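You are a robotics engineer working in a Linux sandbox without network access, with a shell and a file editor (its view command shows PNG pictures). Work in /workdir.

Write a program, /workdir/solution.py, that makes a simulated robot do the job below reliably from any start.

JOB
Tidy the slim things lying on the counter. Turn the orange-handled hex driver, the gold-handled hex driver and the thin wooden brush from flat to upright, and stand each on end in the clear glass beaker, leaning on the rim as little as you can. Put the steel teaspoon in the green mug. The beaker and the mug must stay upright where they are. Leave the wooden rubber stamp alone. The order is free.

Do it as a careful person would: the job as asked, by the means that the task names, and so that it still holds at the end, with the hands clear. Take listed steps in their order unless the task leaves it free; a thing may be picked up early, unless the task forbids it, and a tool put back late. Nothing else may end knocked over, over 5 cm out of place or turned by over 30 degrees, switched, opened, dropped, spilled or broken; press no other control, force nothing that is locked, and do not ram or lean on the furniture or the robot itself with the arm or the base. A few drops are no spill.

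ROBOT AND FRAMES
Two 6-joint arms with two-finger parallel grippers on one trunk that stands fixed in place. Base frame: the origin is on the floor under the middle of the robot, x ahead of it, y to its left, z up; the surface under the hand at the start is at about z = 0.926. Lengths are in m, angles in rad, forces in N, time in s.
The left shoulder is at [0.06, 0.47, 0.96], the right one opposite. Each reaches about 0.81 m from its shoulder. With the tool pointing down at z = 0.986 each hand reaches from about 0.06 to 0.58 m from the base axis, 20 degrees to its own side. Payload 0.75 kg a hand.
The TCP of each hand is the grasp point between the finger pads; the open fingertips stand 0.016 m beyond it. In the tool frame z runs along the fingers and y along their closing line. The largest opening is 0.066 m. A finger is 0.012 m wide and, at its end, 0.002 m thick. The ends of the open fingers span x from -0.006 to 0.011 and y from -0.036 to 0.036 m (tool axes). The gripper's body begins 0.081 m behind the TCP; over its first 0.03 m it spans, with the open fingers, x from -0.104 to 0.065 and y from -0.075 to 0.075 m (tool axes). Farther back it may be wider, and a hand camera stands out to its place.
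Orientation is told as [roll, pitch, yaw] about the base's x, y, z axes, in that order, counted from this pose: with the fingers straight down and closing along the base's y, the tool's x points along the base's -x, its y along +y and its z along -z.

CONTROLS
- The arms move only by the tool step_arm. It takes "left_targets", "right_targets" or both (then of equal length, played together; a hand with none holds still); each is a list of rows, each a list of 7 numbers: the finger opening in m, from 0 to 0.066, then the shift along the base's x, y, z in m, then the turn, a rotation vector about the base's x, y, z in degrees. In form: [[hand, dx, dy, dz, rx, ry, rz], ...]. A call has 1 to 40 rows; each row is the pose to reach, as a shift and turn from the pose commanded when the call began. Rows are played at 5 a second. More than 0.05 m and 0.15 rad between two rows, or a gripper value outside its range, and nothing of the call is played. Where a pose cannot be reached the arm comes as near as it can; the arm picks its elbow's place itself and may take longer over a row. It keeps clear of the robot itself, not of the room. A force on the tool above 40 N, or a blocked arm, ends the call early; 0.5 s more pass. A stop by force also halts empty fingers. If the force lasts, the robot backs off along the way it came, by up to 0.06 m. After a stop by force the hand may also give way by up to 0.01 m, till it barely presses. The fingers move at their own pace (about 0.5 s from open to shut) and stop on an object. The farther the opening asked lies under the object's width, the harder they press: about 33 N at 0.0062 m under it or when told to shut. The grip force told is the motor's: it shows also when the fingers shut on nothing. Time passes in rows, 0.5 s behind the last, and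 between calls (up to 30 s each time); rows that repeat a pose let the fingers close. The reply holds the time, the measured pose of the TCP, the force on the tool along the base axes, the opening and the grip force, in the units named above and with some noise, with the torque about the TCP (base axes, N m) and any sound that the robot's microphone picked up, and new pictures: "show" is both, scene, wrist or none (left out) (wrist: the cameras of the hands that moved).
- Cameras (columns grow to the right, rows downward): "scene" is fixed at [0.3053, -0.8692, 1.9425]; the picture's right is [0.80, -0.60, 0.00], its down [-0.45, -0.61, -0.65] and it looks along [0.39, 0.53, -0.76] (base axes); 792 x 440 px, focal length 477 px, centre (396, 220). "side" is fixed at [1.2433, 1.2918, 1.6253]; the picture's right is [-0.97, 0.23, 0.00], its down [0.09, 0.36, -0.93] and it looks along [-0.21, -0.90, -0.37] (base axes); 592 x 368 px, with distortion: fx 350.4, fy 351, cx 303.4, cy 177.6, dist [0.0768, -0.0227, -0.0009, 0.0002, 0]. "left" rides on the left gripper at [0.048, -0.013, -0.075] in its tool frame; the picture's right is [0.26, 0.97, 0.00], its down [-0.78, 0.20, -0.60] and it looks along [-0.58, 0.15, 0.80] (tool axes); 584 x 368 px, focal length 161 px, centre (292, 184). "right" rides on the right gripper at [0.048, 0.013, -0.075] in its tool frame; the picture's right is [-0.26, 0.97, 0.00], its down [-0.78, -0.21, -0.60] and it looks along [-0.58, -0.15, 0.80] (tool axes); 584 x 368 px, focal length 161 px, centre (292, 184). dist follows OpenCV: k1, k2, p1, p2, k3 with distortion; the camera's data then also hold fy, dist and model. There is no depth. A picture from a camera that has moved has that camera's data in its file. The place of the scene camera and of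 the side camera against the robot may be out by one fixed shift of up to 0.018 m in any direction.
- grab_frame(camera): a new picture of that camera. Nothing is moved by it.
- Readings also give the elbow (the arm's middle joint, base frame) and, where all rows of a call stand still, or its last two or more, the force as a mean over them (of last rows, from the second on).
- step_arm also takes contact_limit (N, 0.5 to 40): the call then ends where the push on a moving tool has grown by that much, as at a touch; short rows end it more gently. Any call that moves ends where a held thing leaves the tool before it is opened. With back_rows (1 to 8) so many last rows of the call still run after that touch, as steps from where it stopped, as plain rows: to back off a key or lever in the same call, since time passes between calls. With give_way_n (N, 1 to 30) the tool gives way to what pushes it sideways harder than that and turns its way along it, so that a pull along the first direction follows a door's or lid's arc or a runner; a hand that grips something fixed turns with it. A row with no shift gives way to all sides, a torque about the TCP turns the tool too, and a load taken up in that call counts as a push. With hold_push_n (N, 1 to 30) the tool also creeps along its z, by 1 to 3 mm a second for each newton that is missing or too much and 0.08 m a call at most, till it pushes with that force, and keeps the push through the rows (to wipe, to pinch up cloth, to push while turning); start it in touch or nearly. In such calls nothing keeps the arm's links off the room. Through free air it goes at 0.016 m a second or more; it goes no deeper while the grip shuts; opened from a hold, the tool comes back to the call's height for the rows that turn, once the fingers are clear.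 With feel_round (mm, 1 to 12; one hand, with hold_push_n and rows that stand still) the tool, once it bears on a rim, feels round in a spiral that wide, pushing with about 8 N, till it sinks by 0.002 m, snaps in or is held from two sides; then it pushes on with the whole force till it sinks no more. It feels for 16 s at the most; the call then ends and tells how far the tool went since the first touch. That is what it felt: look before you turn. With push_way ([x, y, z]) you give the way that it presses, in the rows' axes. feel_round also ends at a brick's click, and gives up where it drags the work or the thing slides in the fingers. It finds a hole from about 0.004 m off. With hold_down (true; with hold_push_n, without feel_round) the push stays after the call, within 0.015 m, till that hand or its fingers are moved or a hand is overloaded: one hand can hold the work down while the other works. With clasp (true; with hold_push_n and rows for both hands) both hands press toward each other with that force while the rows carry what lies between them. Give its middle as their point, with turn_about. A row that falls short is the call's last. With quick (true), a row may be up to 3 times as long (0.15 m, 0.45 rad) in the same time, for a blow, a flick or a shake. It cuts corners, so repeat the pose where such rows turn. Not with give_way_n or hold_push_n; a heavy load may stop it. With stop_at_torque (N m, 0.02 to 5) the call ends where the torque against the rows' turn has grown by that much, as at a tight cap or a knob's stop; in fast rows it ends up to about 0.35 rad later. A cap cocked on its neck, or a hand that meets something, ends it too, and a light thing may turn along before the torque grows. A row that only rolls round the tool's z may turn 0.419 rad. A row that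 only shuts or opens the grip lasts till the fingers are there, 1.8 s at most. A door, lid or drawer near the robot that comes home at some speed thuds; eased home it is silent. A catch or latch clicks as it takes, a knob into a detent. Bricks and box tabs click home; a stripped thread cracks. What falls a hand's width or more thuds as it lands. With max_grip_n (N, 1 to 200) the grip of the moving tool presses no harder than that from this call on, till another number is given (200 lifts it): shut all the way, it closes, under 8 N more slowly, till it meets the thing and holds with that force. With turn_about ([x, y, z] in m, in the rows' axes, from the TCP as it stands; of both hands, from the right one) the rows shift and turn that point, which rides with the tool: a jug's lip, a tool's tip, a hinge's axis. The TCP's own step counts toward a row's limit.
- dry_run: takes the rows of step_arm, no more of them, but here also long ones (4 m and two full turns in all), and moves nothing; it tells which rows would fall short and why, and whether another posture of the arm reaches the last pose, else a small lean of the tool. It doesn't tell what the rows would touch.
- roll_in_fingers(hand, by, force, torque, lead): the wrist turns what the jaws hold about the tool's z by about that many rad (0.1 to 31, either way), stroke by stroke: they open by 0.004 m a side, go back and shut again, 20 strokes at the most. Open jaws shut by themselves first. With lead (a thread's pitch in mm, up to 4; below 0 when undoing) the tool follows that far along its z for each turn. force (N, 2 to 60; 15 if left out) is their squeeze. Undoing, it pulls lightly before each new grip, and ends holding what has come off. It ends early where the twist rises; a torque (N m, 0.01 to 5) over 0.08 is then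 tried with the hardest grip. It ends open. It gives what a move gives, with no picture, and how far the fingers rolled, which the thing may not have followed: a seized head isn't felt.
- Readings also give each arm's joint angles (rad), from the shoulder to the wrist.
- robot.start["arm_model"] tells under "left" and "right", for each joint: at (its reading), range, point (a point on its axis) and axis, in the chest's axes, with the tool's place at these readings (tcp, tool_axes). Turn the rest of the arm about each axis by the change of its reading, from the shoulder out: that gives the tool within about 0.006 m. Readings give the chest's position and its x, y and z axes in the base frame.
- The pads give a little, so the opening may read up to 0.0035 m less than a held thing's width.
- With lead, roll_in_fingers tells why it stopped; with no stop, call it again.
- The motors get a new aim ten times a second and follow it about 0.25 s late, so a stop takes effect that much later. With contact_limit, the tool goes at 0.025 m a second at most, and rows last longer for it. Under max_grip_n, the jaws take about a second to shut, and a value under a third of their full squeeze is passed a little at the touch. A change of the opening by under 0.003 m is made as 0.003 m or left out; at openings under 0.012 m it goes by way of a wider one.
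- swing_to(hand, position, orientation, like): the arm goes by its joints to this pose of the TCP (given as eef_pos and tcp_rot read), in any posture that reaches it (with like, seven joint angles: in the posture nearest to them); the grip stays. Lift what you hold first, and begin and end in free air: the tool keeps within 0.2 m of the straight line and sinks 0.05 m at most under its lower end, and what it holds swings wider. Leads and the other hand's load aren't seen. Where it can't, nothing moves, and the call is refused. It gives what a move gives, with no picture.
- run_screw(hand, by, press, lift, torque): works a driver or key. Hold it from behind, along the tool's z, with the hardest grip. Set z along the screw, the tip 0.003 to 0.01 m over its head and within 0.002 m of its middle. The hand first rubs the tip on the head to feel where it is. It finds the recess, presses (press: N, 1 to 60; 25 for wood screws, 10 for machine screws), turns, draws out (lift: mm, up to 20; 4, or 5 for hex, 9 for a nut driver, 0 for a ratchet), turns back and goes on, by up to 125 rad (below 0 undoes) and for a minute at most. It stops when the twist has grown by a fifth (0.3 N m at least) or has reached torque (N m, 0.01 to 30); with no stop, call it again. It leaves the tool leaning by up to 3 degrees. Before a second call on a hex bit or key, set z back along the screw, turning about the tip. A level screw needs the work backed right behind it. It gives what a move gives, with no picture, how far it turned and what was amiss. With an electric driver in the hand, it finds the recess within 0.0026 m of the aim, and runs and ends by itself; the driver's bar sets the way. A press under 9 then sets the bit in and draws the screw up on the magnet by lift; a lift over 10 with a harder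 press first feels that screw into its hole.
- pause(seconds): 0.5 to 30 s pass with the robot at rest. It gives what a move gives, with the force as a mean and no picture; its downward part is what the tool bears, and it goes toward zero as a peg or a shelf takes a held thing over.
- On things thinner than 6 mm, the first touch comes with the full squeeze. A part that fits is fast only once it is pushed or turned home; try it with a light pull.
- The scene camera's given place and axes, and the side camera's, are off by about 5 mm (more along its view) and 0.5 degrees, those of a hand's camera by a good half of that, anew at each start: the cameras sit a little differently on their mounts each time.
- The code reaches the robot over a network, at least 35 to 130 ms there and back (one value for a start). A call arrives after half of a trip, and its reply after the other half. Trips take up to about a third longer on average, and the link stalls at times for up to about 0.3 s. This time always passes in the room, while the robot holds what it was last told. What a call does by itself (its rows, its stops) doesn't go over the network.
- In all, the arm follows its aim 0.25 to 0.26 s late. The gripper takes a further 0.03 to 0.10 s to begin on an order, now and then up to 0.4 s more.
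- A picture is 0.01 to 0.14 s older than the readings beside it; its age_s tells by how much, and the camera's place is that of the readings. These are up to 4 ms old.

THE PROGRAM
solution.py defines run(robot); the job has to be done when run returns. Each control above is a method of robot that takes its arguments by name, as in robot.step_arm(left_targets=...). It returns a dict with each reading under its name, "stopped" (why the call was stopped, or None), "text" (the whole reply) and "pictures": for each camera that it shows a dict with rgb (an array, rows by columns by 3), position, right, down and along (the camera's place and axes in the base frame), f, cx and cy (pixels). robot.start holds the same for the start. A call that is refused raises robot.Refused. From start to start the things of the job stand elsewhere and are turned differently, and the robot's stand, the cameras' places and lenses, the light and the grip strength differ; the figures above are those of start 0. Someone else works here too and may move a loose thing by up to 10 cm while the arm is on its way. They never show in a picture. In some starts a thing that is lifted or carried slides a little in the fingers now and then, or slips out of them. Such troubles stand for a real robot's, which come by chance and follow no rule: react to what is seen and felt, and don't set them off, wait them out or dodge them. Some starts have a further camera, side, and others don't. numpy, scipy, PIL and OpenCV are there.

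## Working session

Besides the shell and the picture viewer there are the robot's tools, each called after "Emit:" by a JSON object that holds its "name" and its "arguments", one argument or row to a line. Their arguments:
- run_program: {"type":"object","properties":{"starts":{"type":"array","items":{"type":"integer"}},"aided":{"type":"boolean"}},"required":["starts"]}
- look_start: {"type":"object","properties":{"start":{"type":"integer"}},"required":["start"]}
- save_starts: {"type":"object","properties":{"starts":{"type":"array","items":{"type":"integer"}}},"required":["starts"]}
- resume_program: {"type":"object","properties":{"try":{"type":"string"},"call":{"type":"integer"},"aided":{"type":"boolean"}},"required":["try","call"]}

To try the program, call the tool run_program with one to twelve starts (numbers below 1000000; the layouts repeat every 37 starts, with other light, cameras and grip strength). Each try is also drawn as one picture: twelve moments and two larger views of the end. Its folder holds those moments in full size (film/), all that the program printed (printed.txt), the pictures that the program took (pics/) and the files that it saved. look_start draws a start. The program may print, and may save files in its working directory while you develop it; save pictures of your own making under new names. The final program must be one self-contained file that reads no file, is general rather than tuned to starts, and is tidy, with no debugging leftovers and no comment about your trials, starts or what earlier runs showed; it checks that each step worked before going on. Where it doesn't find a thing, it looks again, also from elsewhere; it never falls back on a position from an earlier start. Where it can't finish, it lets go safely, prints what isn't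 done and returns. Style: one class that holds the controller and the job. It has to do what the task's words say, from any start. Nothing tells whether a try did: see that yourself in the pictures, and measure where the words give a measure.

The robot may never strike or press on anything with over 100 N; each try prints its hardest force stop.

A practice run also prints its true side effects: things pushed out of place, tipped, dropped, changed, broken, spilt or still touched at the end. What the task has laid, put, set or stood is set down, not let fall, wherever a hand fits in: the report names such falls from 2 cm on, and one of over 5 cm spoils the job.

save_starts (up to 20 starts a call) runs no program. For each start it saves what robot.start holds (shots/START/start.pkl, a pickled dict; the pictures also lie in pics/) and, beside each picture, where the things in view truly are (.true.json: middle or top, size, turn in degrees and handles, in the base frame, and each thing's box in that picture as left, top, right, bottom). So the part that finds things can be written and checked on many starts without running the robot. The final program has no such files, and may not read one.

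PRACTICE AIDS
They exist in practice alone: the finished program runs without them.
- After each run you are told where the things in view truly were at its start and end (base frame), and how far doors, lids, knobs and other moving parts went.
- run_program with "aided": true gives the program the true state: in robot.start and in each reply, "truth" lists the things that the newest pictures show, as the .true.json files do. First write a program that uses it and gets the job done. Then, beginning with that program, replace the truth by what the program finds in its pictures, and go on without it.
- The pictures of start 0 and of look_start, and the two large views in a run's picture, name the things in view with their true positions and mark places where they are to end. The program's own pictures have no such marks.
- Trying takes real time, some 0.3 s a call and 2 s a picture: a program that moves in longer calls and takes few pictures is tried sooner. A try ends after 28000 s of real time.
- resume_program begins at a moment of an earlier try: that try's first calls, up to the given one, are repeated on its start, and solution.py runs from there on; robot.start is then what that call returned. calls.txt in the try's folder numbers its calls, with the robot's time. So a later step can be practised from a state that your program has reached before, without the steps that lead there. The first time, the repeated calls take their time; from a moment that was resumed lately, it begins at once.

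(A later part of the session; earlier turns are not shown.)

```bash
cd /workdir; cat src/c_motion.py
```

```text
class Tidier:
    """Controls both arms and does the job."""

    def __init__(self, robot):
        self.robot = robot
        self.reply = robot.start
        self.random = np.random.default_rng(0)
        self.arms = {hand: self.new_arm(hand) for hand in OTHER}
        self.things = {name: Record(name=name, shape=shape, state='lost', pose=None)
                       for name, shape in SHAPES.items()}
        self.footprints = []
        self.surveyed = False
        self.middle = np.array([0.55, -0.05, COUNTER])

    # Readings and calibration

    def new_arm(self, hand):
        picture = self.robot.start['pictures'][hand]
        tcp, axes = forward(hand, self.joints(hand))[:2]
        camera = self.given_camera(picture)
        mount = Record(eye=axes.T @ (camera.eye - tcp), axes=axes.T @ camera.axes,
                       focal=camera.focal, centre=camera.centre)
        return Record(mount=mount, size=picture['rgb'].shape[:2], error=np.zeros(15),
                      shift=np.zeros(3), command=None, opening=WIDE, load=None, booked=[], exit=None)

    @staticmethod
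    def given_camera(picture):
        axes = np.array([picture['right'], picture['down'], picture['along']]).T
        return Record(eye=np.array(picture['position']),
                      axes=Rotation.from_matrix(axes).as_matrix(), focal=picture['f'],
                      centre=np.array([picture['cx'], picture['cy']]) - 0.5)

    def joints(self, hand):
        return np.delete(self.reply[hand + '_joint angles'], 2) * JOINT_SIGN[hand]

    def width(self, hand):
        return self.reply[hand + '_grip_width']

    def has_slipped(self, hand):
        load = self.arms[hand].load
        return bool(load) and self.width(hand) < 0.4 * load.width

    def frames(self, hand, joints, error=None):
        """True TCP, tool axes, elbow and wrist at these readings.

        An arm's error is six joint offsets, a shift of its base and its camera's shift and turn.
        """
        error = self.arms[hand].error if error is None else error
        tcp, axes, elbow, wrist = forward(hand, joints + error[..., :6])
        shift = error[..., 6:9]
        return tcp + shift, axes, elbow + shift, wrist + shift

    def tool(self, hand):
        return self.frames(hand, self.joints(hand))[:2]

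    def solve(self, hand, tcp, axes):
        """The readings at which the tool is truly at this pose."""
        error = self.arms[hand].error
        return inverse(hand, tcp - error[6:9], axes) - error[:6]

    def camera(self, hand, joints, mount=None, error=None):
        mount = mount or self.arms[hand].mount
        error = self.arms[hand].error if error is None else error
        tcp, axes = self.frames(hand, joints, error)[:2]
        return Record(eye=tcp + apply(axes, mount.eye + self.arms[hand].shift + error[..., 9:12]),
                      axes=axes @ twist(error[..., 12:15]) @ mount.axes,
                      focal=mount.focal, centre=mount.centre)

    # Room for the arms

    def spheres(self, hand, joints, opening):
        """Centres and radii of spheres that cover the arm, fingertips first."""
        fingers = np.repeat(FINGER_SPHERES + [0, opening / 2, 0, 0], 2, axis=0)
        fingers[::2, 1] *= -1
        local = np.r_[fingers, PALM_SPHERES]
        tcp, axes, elbow, wrist = (np.expand_dims(part, joints.ndim - 1)
                                   for part in self.frames(hand, joints))
        share = np.linspace(0, 0.83, 6)[:, None]
        centres = np.concatenate([tcp + apply(axes, local[:, :3]), elbow + share * (wrist - elbow),
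                                  elbow + share[1:4] * (SHOULDER[hand] - elbow)], axis=-2)
        return centres, np.r_[local[:, 3], np.full(9, 0.04)]

    def posts(self, ignore=()):
        """What stands or lies on the counter as upright cylinders: x, y, radius, top.

        A tall thing that is lost blocks the room around its last place, or the whole counter.
        """
        posts = [[[0.0, 0.0, 0.16, 2.0]]]
        for thing in self.things.values():
            if thing.state in ('lying', 'standing') and thing.name not in ignore:
                centres = placed(thing.pose, thing.shape.bulk[:, :3])
                radii, rise = thing.shape.bulk[:, 3:].T
                posts.append(np.c_[centres[:, :2], radii, centres[:, 2] + rise])
            elif thing.state == 'lost' and not thing.shape.length:
                known = self.surveyed and thing.pose is not None
                area = [*thing.pose[:2, 3], 0.14] if known else [20.28, 0.0, 20.0]
                posts.append([[*area, COUNTER + 0.12]])
        return np.concatenate(posts)

    def gaps(self, centres, radii, ignore=()):
        """Each sphere's distance from the things on the counter."""
        posts = self.posts(ignore).astype(np.float32)
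        centres = centres.astype(np.float32)[..., None, :]
        beside = np.hypot(centres[..., 0] - posts[:, 0], centres[..., 1] - posts[:, 1]) - posts[:, 2]
        above = centres[..., 2] - posts[:, 3]
        distance = np.where((beside > 0) & (above > 0), np.hypot(beside, above),
                            np.maximum(beside, above))
        return distance.min(axis=-1) - radii

    def clearance(self, hand, joints, opening, ignore=(), tips_down=False, alone=False):
        """The arm's distance from the counter, the things on it and, with spare, the other arm."""
        centres, radii = self.spheres(hand, joints, opening)
        heights = (centres[..., 2] - radii - COUNTER)[..., TIP_SPHERES if tips_down else 0:]
        gap = np.minimum(self.gaps(centres, radii, ignore).min(axis=-1), heights.min(axis=-1))
        if alone:
            return gap
        others, other_radii = self.body(OTHER[hand])
        apart = np.linalg.norm(centres[..., None, :] - others, axis=-1) - other_radii
        return np.minimum(gap, (apart.min(axis=-1) - radii).min(axis=-1) - 0.02)

    def load_spheres(self, hand, joints):
        tcp, axes = (np.expand_dims(part, joints.ndim - 1) for part in self.frames(hand, joints)[:2])
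        load = self.arms[hand].load
        bulk = load.thing.shape.bulk
        return tcp + apply(axes, placed(load.held, bulk[:, :3])), bulk[:, 3]

    def body(self, hand):
        """Spheres that cover an arm as it stands and where it is about to go, with its load."""
        parts = [self.spheres(hand, joints, self.width(hand))
                 for joints in [self.joints(hand), *self.arms[hand].booked]]
        if self.arms[hand].load:
            parts.append(self.load_spheres(hand, self.joints(hand)))
        return [np.concatenate(part) for part in zip(*parts)]

    def free_room(self, hand, joints):
        """The clearance of the arm and of its load, which is to stay over the counter."""
        gap = self.clearance(hand, joints, self.width(hand))
        if self.arms[hand].load:
            centres, radii = self.load_spheres(hand, joints)
            others, other_radii = self.body(OTHER[hand])
            apart = np.linalg.norm(centres[..., None, :] - others, axis=-1) - other_radii
            gaps = np.minimum(self.gaps(centres, radii), apart.min(axis=-1) - radii)
            gaps = np.minimum(gaps, centres[..., 2] - radii - COUNTER)
            gap = np.minimum(np.minimum(gap, gaps.min(axis=-1)), centres[..., 0].mean(-1) - 0.33)
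        return gap

    def route(self, hand, goal):
        """The shortest of many joint paths to the goal that keeps clear of everything."""
        start = self.joints(hand)
        ends = self.free_room(hand, np.array([start, goal])) - 0.002
        count = 400
        shares = np.sort(self.random.uniform(-0.1, 1.1, (count, 2, 1)), axis=1).clip(0, 1)
        detours = self.random.normal([0, -0.15, -0.1, 0, 0, 0], [0.2, 0.2, 0.2, 0.3, 0.3, 0.3],
                                     (count, 2, 6)) * np.linspace(0, 2, count)[:, None, None]
        vias = np.clip(start + shares * (goal - start) + detours, np.minimum(JOINT_LOW, start),
                       np.maximum(JOINT_HIGH, start))
        paths = [np.array([start, *pair, goal]) for pair in vias]
        paths.sort(key=lambda path: np.linalg.norm(np.diff(path, axis=0) * [3, 3, 2, 1, 1, 0.5],
                                                   axis=1).sum())
        for margin in (0.03, 0.012):
            for path in paths:
                joints, along = resample(path, 0.035)
                needed = np.minimum(margin, np.minimum(ends[0] + 0.03 * along,
                                                       ends[1] + 0.03 * along[::-1]))
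                if (joint_room(joints).min() > min(joint_room(start), 0) - 0.03
                        and (self.free_room(hand, joints[::4]) > needed[::4]).all()
                        and (self.free_room(hand, joints) > needed).all()):
                    return path
        raise RuntimeError(f'no free way for the {hand} arm')

    # Moving

    def accept(self, hand, command, reply):
        """Note the reply to a command, which is only still known if it was carried out."""
        self.reply = reply
        self.arms[hand].command = None if reply['stopped'] else command
        if self.has_slipped(hand):
            raise RuntimeError('it has slipped out of the fingers')
        if reply['stopped']:
            raise RuntimeError(f"the {hand} arm {reply['stopped']}")

    def swing(self, hand, command):
        """Go to a joint command with swing_to."""
        tcp, axes = forward(hand, command)[:2]
        self.accept(hand, command, self.robot.swing_to(
            hand=hand, position=tcp.tolist(),
            orientation=Rotation.from_matrix(axes @ TOOL_DOWN).as_euler('xyz').tolist(),
            like=np.insert(command * JOINT_SIGN[hand], 2, 0).tolist()))

    def play(self, hand, commands):
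        """Pass through joint commands as rows of step_arm, and dwell on the last."""
        arm, commands = self.arms[hand], np.r_[commands, commands[-1:]]
        for first in range(0, len(commands), 40):
            chunk = commands[first:first + 40]
            tcp, axes = forward(hand, np.r_[[arm.command], chunk])[:2]
            rows = np.c_[np.full(len(chunk), arm.opening), tcp[1:] - tcp[0],
                         np.degrees(rotation_vector(axes[1:] @ axes[0].T))]
            self.accept(hand, chunk[-1], self.robot.step_arm(**{hand + '_targets': rows.tolist()}))

    def command(self, hand):
        """The arm's joint command; if it is not known, it gets one that leaves it where it is."""
        if self.arms[hand].command is None:
            self.swing(hand, self.joints(hand) - np.mean(friction_lag(self.joints(hand)), axis=0))
        return self.arms[hand].command

    def send(self, hand, commands):
        """Carry out joint commands.

        While a stretched elbow bends, its friction reads as a force that would stop step_arm.
        """
        elbow = np.r_[self.command(hand)[2], commands[:, 2]]
        tight = (elbow[:-1] < STRETCHED_ELBOW) & (np.diff(elbow) > 0)
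        for is_tight, rows in groupby(range(len(commands)), lambda row: tight[row]):
            part = commands[list(rows)]
            if is_tight:
                steps = np.linalg.norm(np.diff(forward(hand, part)[0], axis=0), axis=1)
                stretch = np.r_[0, np.cumsum(steps)] // 0.02
                for command in part[np.r_[np.diff(stretch) > 0, True]]:
                    self.swing(hand, command)
            else:
                self.play(hand, part)

    def follow(self, hand, path):
        """Pass through these joint angles, one a row, leading each joint by its friction."""
        commands, previous = [self.command(hand)], self.joints(hand)
        lag = previous - commands[0]
        for joints in path:
            rising, falling = friction_lag(joints)
            if len(path) == 1:
                rising, falling = np.minimum(rising, lag), np.maximum(falling, lag)
            step = joints - previous
            lag = np.where(step > 5e-4, rising, np.where(step < -5e-4, falling, lag))
            previous = np.where(np.abs(step) > 5e-4, joints, previous)
            tcp, axes = forward(hand, np.array([commands[-1], joints - lag]))[:2]
            rows = int(max(np.linalg.norm(tcp[1] - tcp[0]) / 0.046,
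                           np.linalg.norm(rotation_vector(axes[1] @ axes[0].T)) / 0.138)) + 1
            commands.extend(np.linspace(commands[-1], joints - lag, rows + 1)[1:])
        self.send(hand, np.array(commands[1:]))

    def travel(self, hand, goal):
        """Go to these joint angles through free air, starting and ending gently."""
        joints = resample(self.route(hand, goal), 0.01)[0]
        tcp, axes = forward(hand, joints)[:2]
        turns = np.linalg.norm(rotation_vector(axes[1:] @ transposed(axes[:-1])), axis=1)
        rows = np.maximum(np.linalg.norm(np.diff(tcp, axis=0), axis=1) / 0.035, turns / 0.125)
        rows = np.maximum(rows, np.abs(np.diff(joints, axis=0)).max(axis=1) / 0.15)
        along = np.r_[0, np.cumsum(rows)] * (1.5 if self.arms[hand].load else 1)
        count = int(along[-1]) + 3
        speed = np.minimum(np.minimum(np.arange(count) + 1, count - np.arange(count)), 3)
        stations = np.cumsum(speed) / speed.sum() * along[-1]
        self.follow(hand, np.stack([np.interp(stations, along, column) for column in joints.T], 1))

    def glide(self, hand, tcp, axes=None, step=0.008, settle=False):
        """Move the tool along a straight line; to settle is to correct what is left of the way."""
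        start, start_axes = self.tool(hand)
        swing = np.zeros(3) if axes is None else rotation_vector(axes @ start_axes.T)
        rows = int(max(np.linalg.norm(tcp - start) / step, np.linalg.norm(swing) / 0.05)) + 2
        share = np.linspace(0, 1, rows + 1)[1:, None]
        path = self.solve(hand, start + share * (tcp - start), twist(share * swing) @ start_axes)
        if joint_room(path).min() < -0.06 or np.abs(np.diff(path, axis=0)).max() > 0.4:
            raise RuntimeError(f'the {hand} arm cannot follow the line')
        self.follow(hand, path)
        if settle:
            self.follow(hand, path[-1:])

    def grip(self, hand, opening):
        self.arms[hand].opening = opening
        self.play(hand, self.command(hand)[None])

    def rest(self, hand):
        if np.abs(self.joints(hand) - REST).max() > 0.1:
            self.travel(hand, REST)

    # Choosing where to look from

    def finger_mask(self, hand, opening, grow):
        """The pixels of a hand's camera that its own fingers cover."""
        arm = self.arms[hand]
        mask = np.zeros(arm.size, np.uint8)
        for side in (1, -1):
            hull = (FINGER_HULL + [0, opening / 2, 0]) * [1, side, 1]
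            pixels = project(arm.mount, hull - arm.shift)[0]
            for section in range(len(pixels) - 1):
                corners = pixels[section:section + 2].reshape(-1, 2).astype(np.int32)
                cv2.fillConvexPoly(mask, cv2.convexHull(corners), 1)
        mask[-25:] = 1
        return cv2.dilate(mask, np.ones((2 * grow + 1,) * 2, np.uint8)) > 0

    def covers(self, ignore=()):
        """Spheres that cover what is on the counter and may hide other things."""
        parts = [np.c_[placed(thing.pose, thing.shape.cover[:, :3]), thing.shape.cover[:, 3]]
                 for thing in self.things.values()
                 if thing.state in ('lying', 'standing') and thing.name not in ignore]
        spheres = np.concatenate([np.zeros((0, 4)), *parts])
        return spheres[:, :3], spheres[:, 3]

    def viewpoint(self, hand, targets, merit, ignore=(), border=15, shielded=None):
        """Joint angles with the best merit(joints, rays, seen) for looking at the targets.

        Only so many of the first targets as are shielded can be hidden by things or the other arm.
        """
        hidden = self.finger_mask(hand, self.width(hand), border + 5)
        hidden[:border] = hidden[:, :border] = hidden[:, -border:] = True
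        other = OTHER[hand]
        last = [self.joints(other), *self.arms[other].booked][-1]
        centres, radii = (np.concatenate(part) for part in
                          zip(self.covers(ignore), self.spheres(other, last, self.width(other))))
        bearing = heading(targets.mean(axis=0) - SHOULDER[hand])
        joints = self.random.uniform([bearing - 0.8, -0.7, 0.5, -2.0, 0.35, -2.7],
                                     [bearing + 0.8, 1.1, 2.3, 2.0, 1.9, 2.7], (8000, 6))
        for spread in (0.25, 0.12, 0.05):
            joints = joints[joint_room(joints) > 0.1]
            joints = joints[self.frames(hand, joints)[0][:, 2] > COUNTER + 0.06]
            camera = self.camera(hand, joints[:, None])
            rays = targets - camera.eye
            seen = ~look_up(hidden, *project(camera, targets), True)
            best = np.argsort(-merit(joints, rays, seen))[:400]
            joints, rays, seen = joints[best], rays[best], seen[best]
            towards = centres - camera.eye[best]
            nearest = unit(rays[:, :shielded]) @ transposed(towards)
            missed = dot(towards, towards)[:, None] - nearest ** 2 > radii ** 2
            seen[:, :shielded] &= (missed | (nearest < 0)).all(axis=-1)
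            value = merit(joints, rays, seen) - 100 * ramp(self.free_room(hand, joints), 0.04, 0)
            joints = joints[np.argsort(-value)[:20]]
            best = joints[0]
            joints = np.r_[joints, np.repeat(joints, 60, 0) + self.random.normal(0, spread, (1200, 6))]
        if self.free_room(hand, best) < 0.025:
            raise RuntimeError(f'no room for the {hand} hand to look')
        return best
```

```bash
cd /workdir; cat src/d_look.py src/e_plan.py
```

```text
    # Seeing

    def snapshot(self, hand):
        """Take a picture with a hand's camera."""
        picture = self.robot.grab_frame(camera=hand)['pictures'][hand]
        joints, other = self.joints(hand), OTHER[hand]
        tcp, axes = forward(hand, joints)[:2]
        given = self.given_camera(picture)
        mount = Record(eye=axes.T @ (given.eye - tcp), axes=axes.T @ given.axes,
                       focal=given.focal, centre=given.centre)
        view = Record(hand=hand, joints=joints, mount=mount, rgb=picture['rgb'], marks={},
                      opening=self.width(hand),
                      other_arm=self.spheres(other, self.joints(other), self.width(other)))
        self.develop(view)
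        return view

    def develop(self, view):
        """Work out a view's camera and its colour maps, which leave out the robot itself."""
        view.camera = self.camera(view.hand, view.joints, view.mount)
        hidden = self.finger_mask(view.hand, view.opening, 4) | self.outline(view, *view.other_arm)
        hidden[[0, -1]] = hidden[:, [0, -1]] = True
        pixels = np.argwhere(~hidden)[::7]
        ground = back_project(view.camera, pixels[:, ::-1], COUNTER)
        work = np.linalg.norm((ground[:, :2] - self.middle[:2]) * [1.5, 1], axis=1)
        nearest = np.argsort(np.nan_to_num(work, nan=9))[:max((work < 0.4).sum(), 800)]
        view.maps = colour_maps(view.rgb, tuple(pixels[nearest].T), hidden)
        plain = (view.maps[WARM] < 0.08) & (view.maps[STEEL] < 0.6) & ~hidden
        share = [cv2.blur(mask.astype(np.float32), (61, 61)) for mask in (plain, ~hidden)]
        view.near_plain = share[0] > 0.35 * share[1]
        view.maps[:, hidden] = np.nan

    @staticmethod
    def outline(view, centres, radii):
        """The pixels of a view that these spheres cover."""
        mask = np.zeros(view.rgb.shape[:2], np.uint8)
        for centre, radius in zip(centres, radii):
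            sight = unit(centre - view.camera.eye)
            side = unit(np.cross(sight, view.camera.axes[:, 1]))
            pixels, depth = project(view.camera, centre + radius * (
                RING[:, :1] * side + RING[:, 1:2] * np.cross(sight, side)))
            if depth.min() > 0.01:
                cv2.fillConvexPoly(mask, cv2.convexHull(pixels.astype(np.int32)), 1)
        return mask > 0

    def unblocked(self, view, thing, near=None):
        """The view without the other things, or without those that stand in front of a point."""
        centres, radii = self.covers([thing.name])
        if near is not None:
            front = (centres - near)[:, :2] @ unit((view.camera.eye - near)[:2]) > -0.005
            front &= centres[:, 2] > COUNTER + 0.01
            centres, radii = centres[front], radii[front]
        maps = np.where(self.outline(view, centres, radii), np.float32('nan'), view.maps)
        return Record(**{**vars(view), 'maps': maps})

    def find_fingers(self, hand, views):
        """Tell from the open fingers in these views how far the camera is off its given place."""
        arm, shadows = self.arms[hand], []
        for view in views:
            light = cv2.GaussianBlur(view.rgb.astype(np.float32).mean(axis=2), (0, 0), 0.6)
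            dark = 1 - np.minimum(light / np.percentile(light[:130], 75), 1.2)
            shadows.append(Record(camera=arm.mount, maps=dark[None].astype(np.float32)))
        pose = fit(shadows, finger_shape(arm.mount, views[0].opening), np.eye(4),
                   np.array([0.004, 0.004, 0.004, 0, 0, 0]), 0, (12, 6, 3, 2))[0]
        arm.shift = -pose[:3, 3]
        for view in views:
            self.develop(view)

    def match(self, thing, views, tolerance):
        """Mark a thing in those views that agree, within an angle, on where it is."""
        shape, slim, finds = thing.shape, thing.shape.length > 0, []
        centre, radius = (self.middle, 0.8) if thing.pose is None else (middle(thing), 0.6 * tolerance)
        for view in views:
            view.marks.pop(thing.name, None)
            poses = candidates(view, shape, centre, radius)
            if thing.pose is not None:
                poses = np.r_[poses, [thing.pose]]
            if len(poses):
                loose = [0.004, 0.004, 0.03 * tolerance, 0, 0.3 * tolerance * slim, 0.05 * slim]
                pose, like, seen = climb([view], shape, poses, loose, shape.length / 2, self.random)
                if like > 0.5 and seen > 0.45:
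                    finds.append((view, pose, like * seen))
        if not finds:
            return
        poses = np.array([pose for _, pose, _ in finds])
        eyes = np.array([view.camera.eye for view, _, _ in finds])
        anchor = shape.length / 2 * X + shape.seed[1][2] * Z
        rays = unit(placed(poses, anchor[None])[:, 0] - eyes)
        points = eyes + rays * ((COUNTER + shape.height + anchor[2] - eyes[:, 2]) / rays[:, 2])[:, None]
        agree = dot(unit(points[:, None] - eyes), rays) > np.cos(tolerance)
        if slim:
            agree &= poses[:, :3, 0] @ poses[:, :3, 0].T > np.cos(0.1 + 2.5 * tolerance)
        best = np.argmax(agree @ [weight for _, _, weight in finds])
        if agree[best].sum() < 2:
            return
        for (view, pose, _), agrees in zip(finds, agree[best]):
            if agrees:
                spread = [0.01, 0.01, 0.1 * tolerance, 0.3 * tolerance, tolerance, 0.1 * slim]
                view.marks[thing.name] = fit([view], shape, pose, spread, shape.length / 2)[1][0]
        angle = heading(poses[best, :3, 0])
        thing.pose = resting(shape, np.r_[(points[best] - anchor[0] * level(angle))[:2], angle])

    def adjust(self, views):
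        """Fit both arms' errors and the places of the marked things to all marks at once."""
        things = [thing for thing in self.things.values() if any(thing.name in v.marks for v in views)]
        if not things:
            raise RuntimeError('nothing is to be seen on the counter')
        places = np.array([[*thing.pose[:2, 3], heading(thing.pose[:3, 0])] for thing in things])
        first_slack = 30 + places.size
        freedom = [[1, 1, 1e-4 if thing.shape.round else 1] for thing in things]
        doubt = np.r_[ARM_DOUBT, ARM_DOUBT, np.ravel(freedom), np.tile(SLACK_DOUBT, len(views))]
        expected = np.r_[np.zeros(30), places.ravel(), np.zeros(6 * len(views))]
        values = np.r_[self.arms['left'].error, self.arms['right'].error, expected[30:]]
        steps = 1e-5 * np.eye(19, 18, -1)
        for scale in (30, 15, 8, 4, 2, 1, 1, 1, 1):
            normal, gradient = np.diag(doubt ** -2.0), (values - expected) / doubt ** 2
            for number, view in enumerate(views):
                arm = 15 * (view.hand == 'right') + np.arange(15)
                slack = first_slack + 6 * number + np.arange(6)
                camera = self.camera(view.hand, view.joints + values[slack], view.mount,
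                                     values[arm] + steps[:, None, :15])
                for index, thing in enumerate(things):
                    marks = view.marks.get(thing.name, np.zeros((0, 8)))
                    place = 30 + 3 * index + np.arange(3)
                    poses = resting(thing.shape, values[place] + steps[:, 15:])
                    residual = misfit(camera, placed(poses, marks[:, :3]), marks)
                    slope = (residual[1:] - residual[0]) / 1e-5
                    slope, columns = np.r_[slope, slope[:6]], np.r_[arm, place, slack]
                    weighted = 0.5 * slope * trust(residual[0] / scale)
                    normal[np.ix_(columns, columns)] += weighted @ slope.T
                    gradient[columns] += weighted @ residual[0]
            values -= np.linalg.solve(normal, gradient)
        self.arms['left'].error, self.arms['right'].error = values[:15], values[15:30]
        for thing, place in zip(things, values[30:first_slack].reshape(-1, 3)):
            thing.pose = resting(thing.shape, place)
        for view, slack in zip(views, values[first_slack:].reshape(-1, 6)):
            view.camera = self.camera(view.hand, view.joints + slack, view.mount)

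    def calibrate(self, views, tolerances):
        for tolerance in tolerances:
            for name in RODS + ('beaker',) * (tolerance < 0.1):
                self.match(self.things[name], views, tolerance)
            self.adjust(views)

    def locate(self, thing, views, radius, rival=0):
        """Look for a thing on the counter around its last place; its likeness if it is there."""
        shape, slim = thing.shape, thing.shape.length > 0
        views = [self.unblocked(view, thing) for view in views]
        centre = self.middle if thing.pose is None else middle(thing)
        expected, others = thing.pose if thing.state == at_rest(shape) else None, []
        for view in views:
            poses = candidates(view, shape, centre, radius)
            if len(poses):
                order = np.argsort(-evidence(*likeness([view], shape, poses)))
                others.extend(poses[order[:400 // len(views)]])
        spread = np.array([0.003, 0.003, 0, 0, 0, 0.04 if slim else 0.3 * (not shape.round)])
        pose, like = identify(views, shape, expected, others, spread, shape.length / 2, self.random)
        if like <= rival:
            return 0
        if thing.name == 'mug':
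            pose = self.with_handle(thing, pose[:3, 3], views)
        self.footprints.extend(placed(pose, np.outer([0, shape.length], X))[:, :2])
        self.settle(thing, pose)
        return like

    def with_handle(self, mug, place, views):
        """The mug's pose at this place, turned to where green shows beside its body."""
        angles = np.linspace(0, 2 * np.pi, 48, endpoint=False)
        poses = frame(place, turn(Z, angles + (0 if mug.pose is None else heading(mug.pose[:3, 0]))))
        score = 1.0 * (angles == 0)
        for view in views:
            body = self.outline(view, place + mug.shape.cover[:3, :3], [0.046] * 3)
            green = np.where(body, np.nan, view.maps[GREEN]) - 0.3
            score += np.nansum(look_up(green, *project(view.camera, placed(poses, MUG_HANDLE)),
                                       np.nan), axis=1)
        return poses[np.argmax(score)]

    def settle(self, thing, pose):
        """Note where a thing rests on the counter; what stands in it goes along."""
        for other in self.things.values():
            if other.state == 'standing' and other.shape.vessel == thing.name:
                other.pose = frame(pose[:3, 3] - thing.pose[:3, 3], np.eye(3)) @ other.pose
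        thing.pose, thing.state = pose, at_rest(thing.shape)

    def scan(self, hand, targets, weights, views, near):
        """Look at weighted points from a new side; those that were well seen lose weight."""
        earlier = np.array([view.joints for view in views if view.hand == hand] + [REST + 9])

        def sharpness(rays, seen):
            distance = np.linalg.norm(rays, axis=-1)
            return seen * np.minimum(1, near / distance) ** 2 * ramp(-rays[..., 2] / distance, 0.3, 0.7)

        def merit(joints, rays, seen):
            apart = np.linalg.norm((joints[:, None] - earlier) * [2, 1.5, 1.5, 1, 1.5, 0.6], axis=-1)
            novelty = np.minimum(apart.min(axis=1), 2)
            return sharpness(rays, seen) @ weights / weights.sum() * (
                (0.2 + novelty) if near < 0.35 else (1 + 0.2 * novelty))

        self.travel(hand, self.viewpoint(hand, targets, merit, border=20))
        views.append(self.snapshot(hand))
        camera = views[-1].camera
        seen = np.isfinite(look_up(views[-1].maps[DARK], *project(camera, targets), np.nan))
        return weights * (1 - 0.6 * sharpness(targets - camera.eye, seen))

    def survey(self):
        """Look the counter over, calibrate both arms on what lies there and find everything."""
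        views, weights = [], np.ones(len(WORK_AREA))
        for hand in OTHER:
            self.rest(hand)
        for hand in OTHER:
            for _ in range(3):
                weights = self.scan(hand, WORK_AREA, weights, views, 0.4)
            self.find_fingers(hand, views[-3:])
            self.rest(hand)
        self.calibrate(views, [0.17])
        for name in ('mug', 'beaker', 'spoon'):
            self.locate(self.things[name], views, 0.8)
        places = np.array([middle(thing) for thing in self.things.values()
                           if thing.pose is not None and thing.name != 'mug'])
        targets = np.r_[places + 0.04 * X, places - 0.04 * X] if len(places) > 2 else WORK_AREA
        for hand in OTHER:
            for _ in range(4):
                self.scan(hand, targets, np.ones(len(targets)), views, 0.33)
            self.rest(hand)
        self.calibrate(views, [0.17, 0.06, 0.025])
        for thing in self.things.values():
            thing.state = 'lost'
        for name in ('mug', 'beaker', *RODS, 'stamp', 'spoon'):
            self.locate(self.things[name], views, 0.8)
        self.surveyed = True

    # Planning

    def strain(self, hand, tools, opening, ignore):
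        """The cost of passing through the tool poses along the last axis; infinite if it cannot."""
        joints = self.solve(hand, tools[..., :3, 3], tools[..., :3, :3])
        room = joint_room(joints).min(axis=-1)
        possible = (room > 0.02) & (np.ptp(joints, axis=-2).max(axis=-1) < 1.0)
        gap = np.zeros(room.shape)
        gap[possible] = np.concatenate([
            self.clearance(hand, batch, opening, ignore, tips_down=True, alone=True).min(axis=-1)
            for batch in np.array_split(joints[possible], possible.sum() // 300 + 1)])
        cost = (5 * ramp(room, 0.3, 0) ** 2 + 5 * ramp(gap, 0.016, 0) ** 2
                + 0.7 * ramp(joints[..., 2].min(axis=-1), STRETCHED_ELBOW + 0.1, 0.7)
                + 0.1 * joints[..., 0, 3] ** 2 + 0.03 * joints[..., 0, 5] ** 2)
        return np.where(gap > 0.002, cost, np.inf)

    def reach_cost(self, hand, thing, tools, opening):
        """The cost of bringing the fingers around a thing at these tool poses, and of lifting it."""
        way = np.stack([tools, drawn_back(tools, STAND_OFF), lifted(tools)], axis=-3)
        return self.strain(hand, way, opening, [thing.name])

    @staticmethod
    def pinches(thing, rough):
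        """Ways to pinch a lying thing: the tool in its frame, and its pose in the shut fingers.

        A rough pinch only has to shift the thing; if it comes askew, it turns it as it shuts.
        """
        pinches = []
        for *point, width, cost in thing.shape.holds:
            if point[0] < RIM_HEIGHT and not rough:
                continue
            skew, roll, pitch, side = combinations(
                np.radians([0, -25, 25, -45, 45] if rough else [0]), np.radians(np.linspace(-30, 30, 9)),
                np.radians(np.arange(-50, 51, 10) if rough else np.arange(-8, 53, 7.5)), [0, np.pi])
            square = turn(Y, pitch) @ TOOL_DOWN @ turn(Z, side)
            axes = turn(Z, skew) @ turn(X, roll) @ square
            opening = np.maximum(width + 0.01, AJAR) + 0.022 * np.abs(np.tan(skew))
            corner = 0.005 * np.abs(axes[:, 2, 0]) + (opening / 2 + 0.001) * np.abs(axes[:, 2, 1])
            depth = (thing.shape.height + point[2] - corner) / -axes[:, 2, 2]
            contact = FINGERTIP - np.outer(depth, Z)
            costs = (cost + (roll / 0.3) ** 2 + (skew / 0.4) ** 2 + 3 * ramp(depth, 0.005, 0.0015) ** 2
                     + ((pitch / 0.7) ** 2 if rough else ((pitch - 0.38) / 0.4) ** 2 + 0.5 * side))
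            tools = frame(point - apply(axes, contact), axes)
            held = frame(contact - apply(transposed(square), point), transposed(square))
            pinches += [Record(tool=tools[n], held=held[n], roll=roll[n], opening=opening[n],
                               cost=costs[n], width=width, along=point[0])
                        for n in np.flatnonzero(depth > 0.0015)]
        return sorted(pinches, key=lambda pinch: pinch.cost)

    def likely_hand(self, thing):
        """The hand that will probably put a thing in its vessel."""
        place = self.middle if thing.pose is None else middle(thing)
        vessel = middle(self.things[thing.shape.vessel])
        return min(OTHER, key=lambda hand: np.linalg.norm(place - SHOULDER[hand])
                   + 10 * max(np.linalg.norm(vessel - SHOULDER[hand]) - 0.72, 0))

    def spot(self, thing, hand):
        """Where a thing is to stand, from the middle of its vessel.

        The rods share three spots near the wall; the one that faces the last rod's arm comes last.
        """
        if thing.name not in RODS:
            return np.zeros(3)
        centre = self.things['beaker'].pose[:3, 3]
        others = [self.things[name] for name in RODS if name != thing.name]
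        shoulders = [SHOULDER[self.likely_hand(other)] for other in others if other.state != 'standing']
        gate = heading([SHOULDER[hand], *shoulders][-1] - centre)
        angles = np.linspace(-np.pi / 3, np.pi / 3, 41)
        spots = SPOT_RADIUS * level(gate + angles[:, None] + np.radians([0, 120, -120]))
        gaps = np.full(spots.shape[:2], 0.02)
        for other in others:
            if other.state == 'standing':
                bulk = placed(other.pose, other.shape.bulk[:, :3]) - centre
                apart = np.linalg.norm((spots[..., None, :] - bulk)[..., :2], axis=-1)
                gaps = np.minimum(gaps, (apart - other.shape.bulk[:, 3]).min(axis=-1))
        needed = 1 + len(shoulders)
        best = np.argmax(np.sort(gaps)[:, -needed] - 0.002 * np.abs(angles))
        free = spots[best, np.argsort(gaps[best])[-needed:]]
        return min(free, key=lambda spot: spot @ sum(shoulders, -len(shoulders) * centre))

    def upright(self, thing, spot, spin):
        """The pose of a thing that stands on a spot in its vessel."""
        vessel = self.things[thing.shape.vessel]
        foot = vessel.pose[:3, 3] + spot + vessel.shape.floor * Z
        return frame(foot, turn(Z, spin) @ turn(Y, -np.pi / 2))

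    def way_in(self, hand, thing, held, spot):
        """The best way to stand a thing, held so, on a spot: beside, over, down and away."""
        spins = np.linspace(0, 2 * np.pi, 48, endpoint=False)
        down = self.upright(thing, spot, spins) @ np.linalg.inv(held)
        back = -STAND_OFF * down[:, :3, 2]
        aside = 0.07 * unit(back * [1, 1, 0])
        rise = (RIM_HEIGHT + OVER_RIM - self.things[thing.shape.vessel].shape.floor) * Z
        shifts = np.stack(np.broadcast_arrays(aside + rise, rise, 0 * rise, back), axis=1)
        tools = frame(down[:, None, :3, 3] + shifts, down[:, None, :3, :3])
        costs = self.strain(hand, tools, thing.shape.holds[0, 3] + LET_GO, [thing.name])
        bulk = thing.shape.bulk
        lane = np.linspace(tools[:, 0], tools[:, 1], 6) @ held
        gap = self.gaps(placed(lane, bulk[:, :3]), bulk[:, 3], [thing.name, thing.shape.vessel])
        costs += 8 * ramp(gap.min(axis=(0, 2)), 0.007, -0.003) ** 2
        if self.arms[hand].load:
            joints = self.solve(hand, tools[:, 0, :3, 3], tools[:, 0, :3, :3])
            costs += 0.3 * np.linalg.norm(joints - self.joints(hand), axis=1).clip(0, 1)
        best = np.argmin(costs)
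        return Record(cost=costs[best], spin=spins[best], spot=spot, tools=tools[best])

    def berths(self, thing):
        """Free poses on the counter, inside the area that things have been seen to lie on."""
        x, y, angle = combinations(np.arange(0.38, 0.68, 0.03), np.arange(-0.6, 0.5, 0.04),
                                   np.linspace(0, 2 * np.pi, 16, endpoint=False))
        feet = np.c_[x, y] - thing.shape.length / 2 * level(angle)[:, :2]
        poses = resting(thing.shape, np.c_[feet, angle])
        ends = placed(poses, np.outer([-0.01, thing.shape.length + 0.01], X))[..., :2]
        known = np.array(self.footprints)
        sides = [known * [0, 0.85] + [x, 0] for x in (0.39, 0.7)]
        area = Delaunay(np.concatenate([known, *sides]), qhull_options='QJ')
        poses = poses[(area.find_simplex(ends) >= 0).all(axis=1)]
        bulk = thing.shape.bulk
        gap = self.gaps(placed(poses, bulk[:, :3]), bulk[:, 3], [thing.name]).min(axis=1)
        return poses[gap > 0.022]

    def onward_costs(self, thing, poses):
        """Roughly what it costs to bring a thing to each of these poses and on to its vessel.

        At a high price, it may also be shifted once more by the hand that reaches the vessel.
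        """
        fine, rough = ([pinch for pinch in self.pinches(thing, rough) if pinch.tool[1, 1] ** 2 > 0.999]
                       for rough in (False, True))
        options = [(hand, pinch, self.way_in(hand, thing, pinch.held, self.spot(thing, hand)).cost)
                   for hand in OTHER for pinch in fine[:8]]
        able = min(OTHER, key=lambda hand: np.linalg.norm(
            middle(self.things[thing.shape.vessel]) - SHOULDER[hand]))
        options += [(able, pinch, 12) for pinch in rough if abs(pinch.tool[0, 2]) > 0.6]
        costs = np.full(len(poses), np.inf)
        for hand, pinch, cost in options:
            dear = np.flatnonzero(costs > cost + pinch.cost + 1)
            costs[dear] = np.minimum(costs[dear], cost + pinch.cost + self.reach_cost(
                hand, thing, poses[dear] @ pinch.tool, 0.04))
        ends = placed(poses, np.outer([0, thing.shape.length], X))
        return costs + 2.5 + 3 * np.linalg.norm(ends - middle(thing), axis=-1).mean(axis=-1)

    def laying(self, hand, thing, pinch, berths):
        """The tool poses that lay a pinched thing on these berths, and their costs."""
        tools = berths @ frame(np.zeros(3), turn(X, pinch.roll)) @ np.linalg.inv(pinch.held)
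        return tools, self.reach_cost(hand, thing, tools, pinch.width + LET_GO)

    def plan(self, thing):
        """The cheapest hand and pinch for a lying thing, and whether it has to be shifted first."""
        best = Record(cost=np.inf)
        for rough in (False, True):
            pinches = self.pinches(thing, rough)
            tools = thing.pose @ np.array([pinch.tool for pinch in pinches])
            if rough:
                if best.cost < 5:
                    break
                berths = self.berths(thing)
                onward = self.onward_costs(thing, berths)
            for hand in OTHER:
                costs = [pinch.cost for pinch in pinches] + self.reach_cost(hand, thing, tools, OPEN)
                for index in np.argsort(costs)[:25 if rough else None]:
                    if costs[index] >= best.cost:
                        break
                    pinch = pinches[index]
                    cost = pinch.cost + self.reach_cost(hand, thing, tools[[index]],
                                                        max(pinch.opening, OPEN))[0]
                    if rough:
                        cost += np.min(onward + self.laying(hand, thing, pinch, berths)[1],
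                                       initial=np.inf)
                    else:
                        cost += self.way_in(hand, thing, pinch.held, self.spot(thing, hand)).cost
                    if cost < best.cost:
                        best = Record(cost=cost, hand=hand, pinch=pinch, shift_first=rough)
        return best
```

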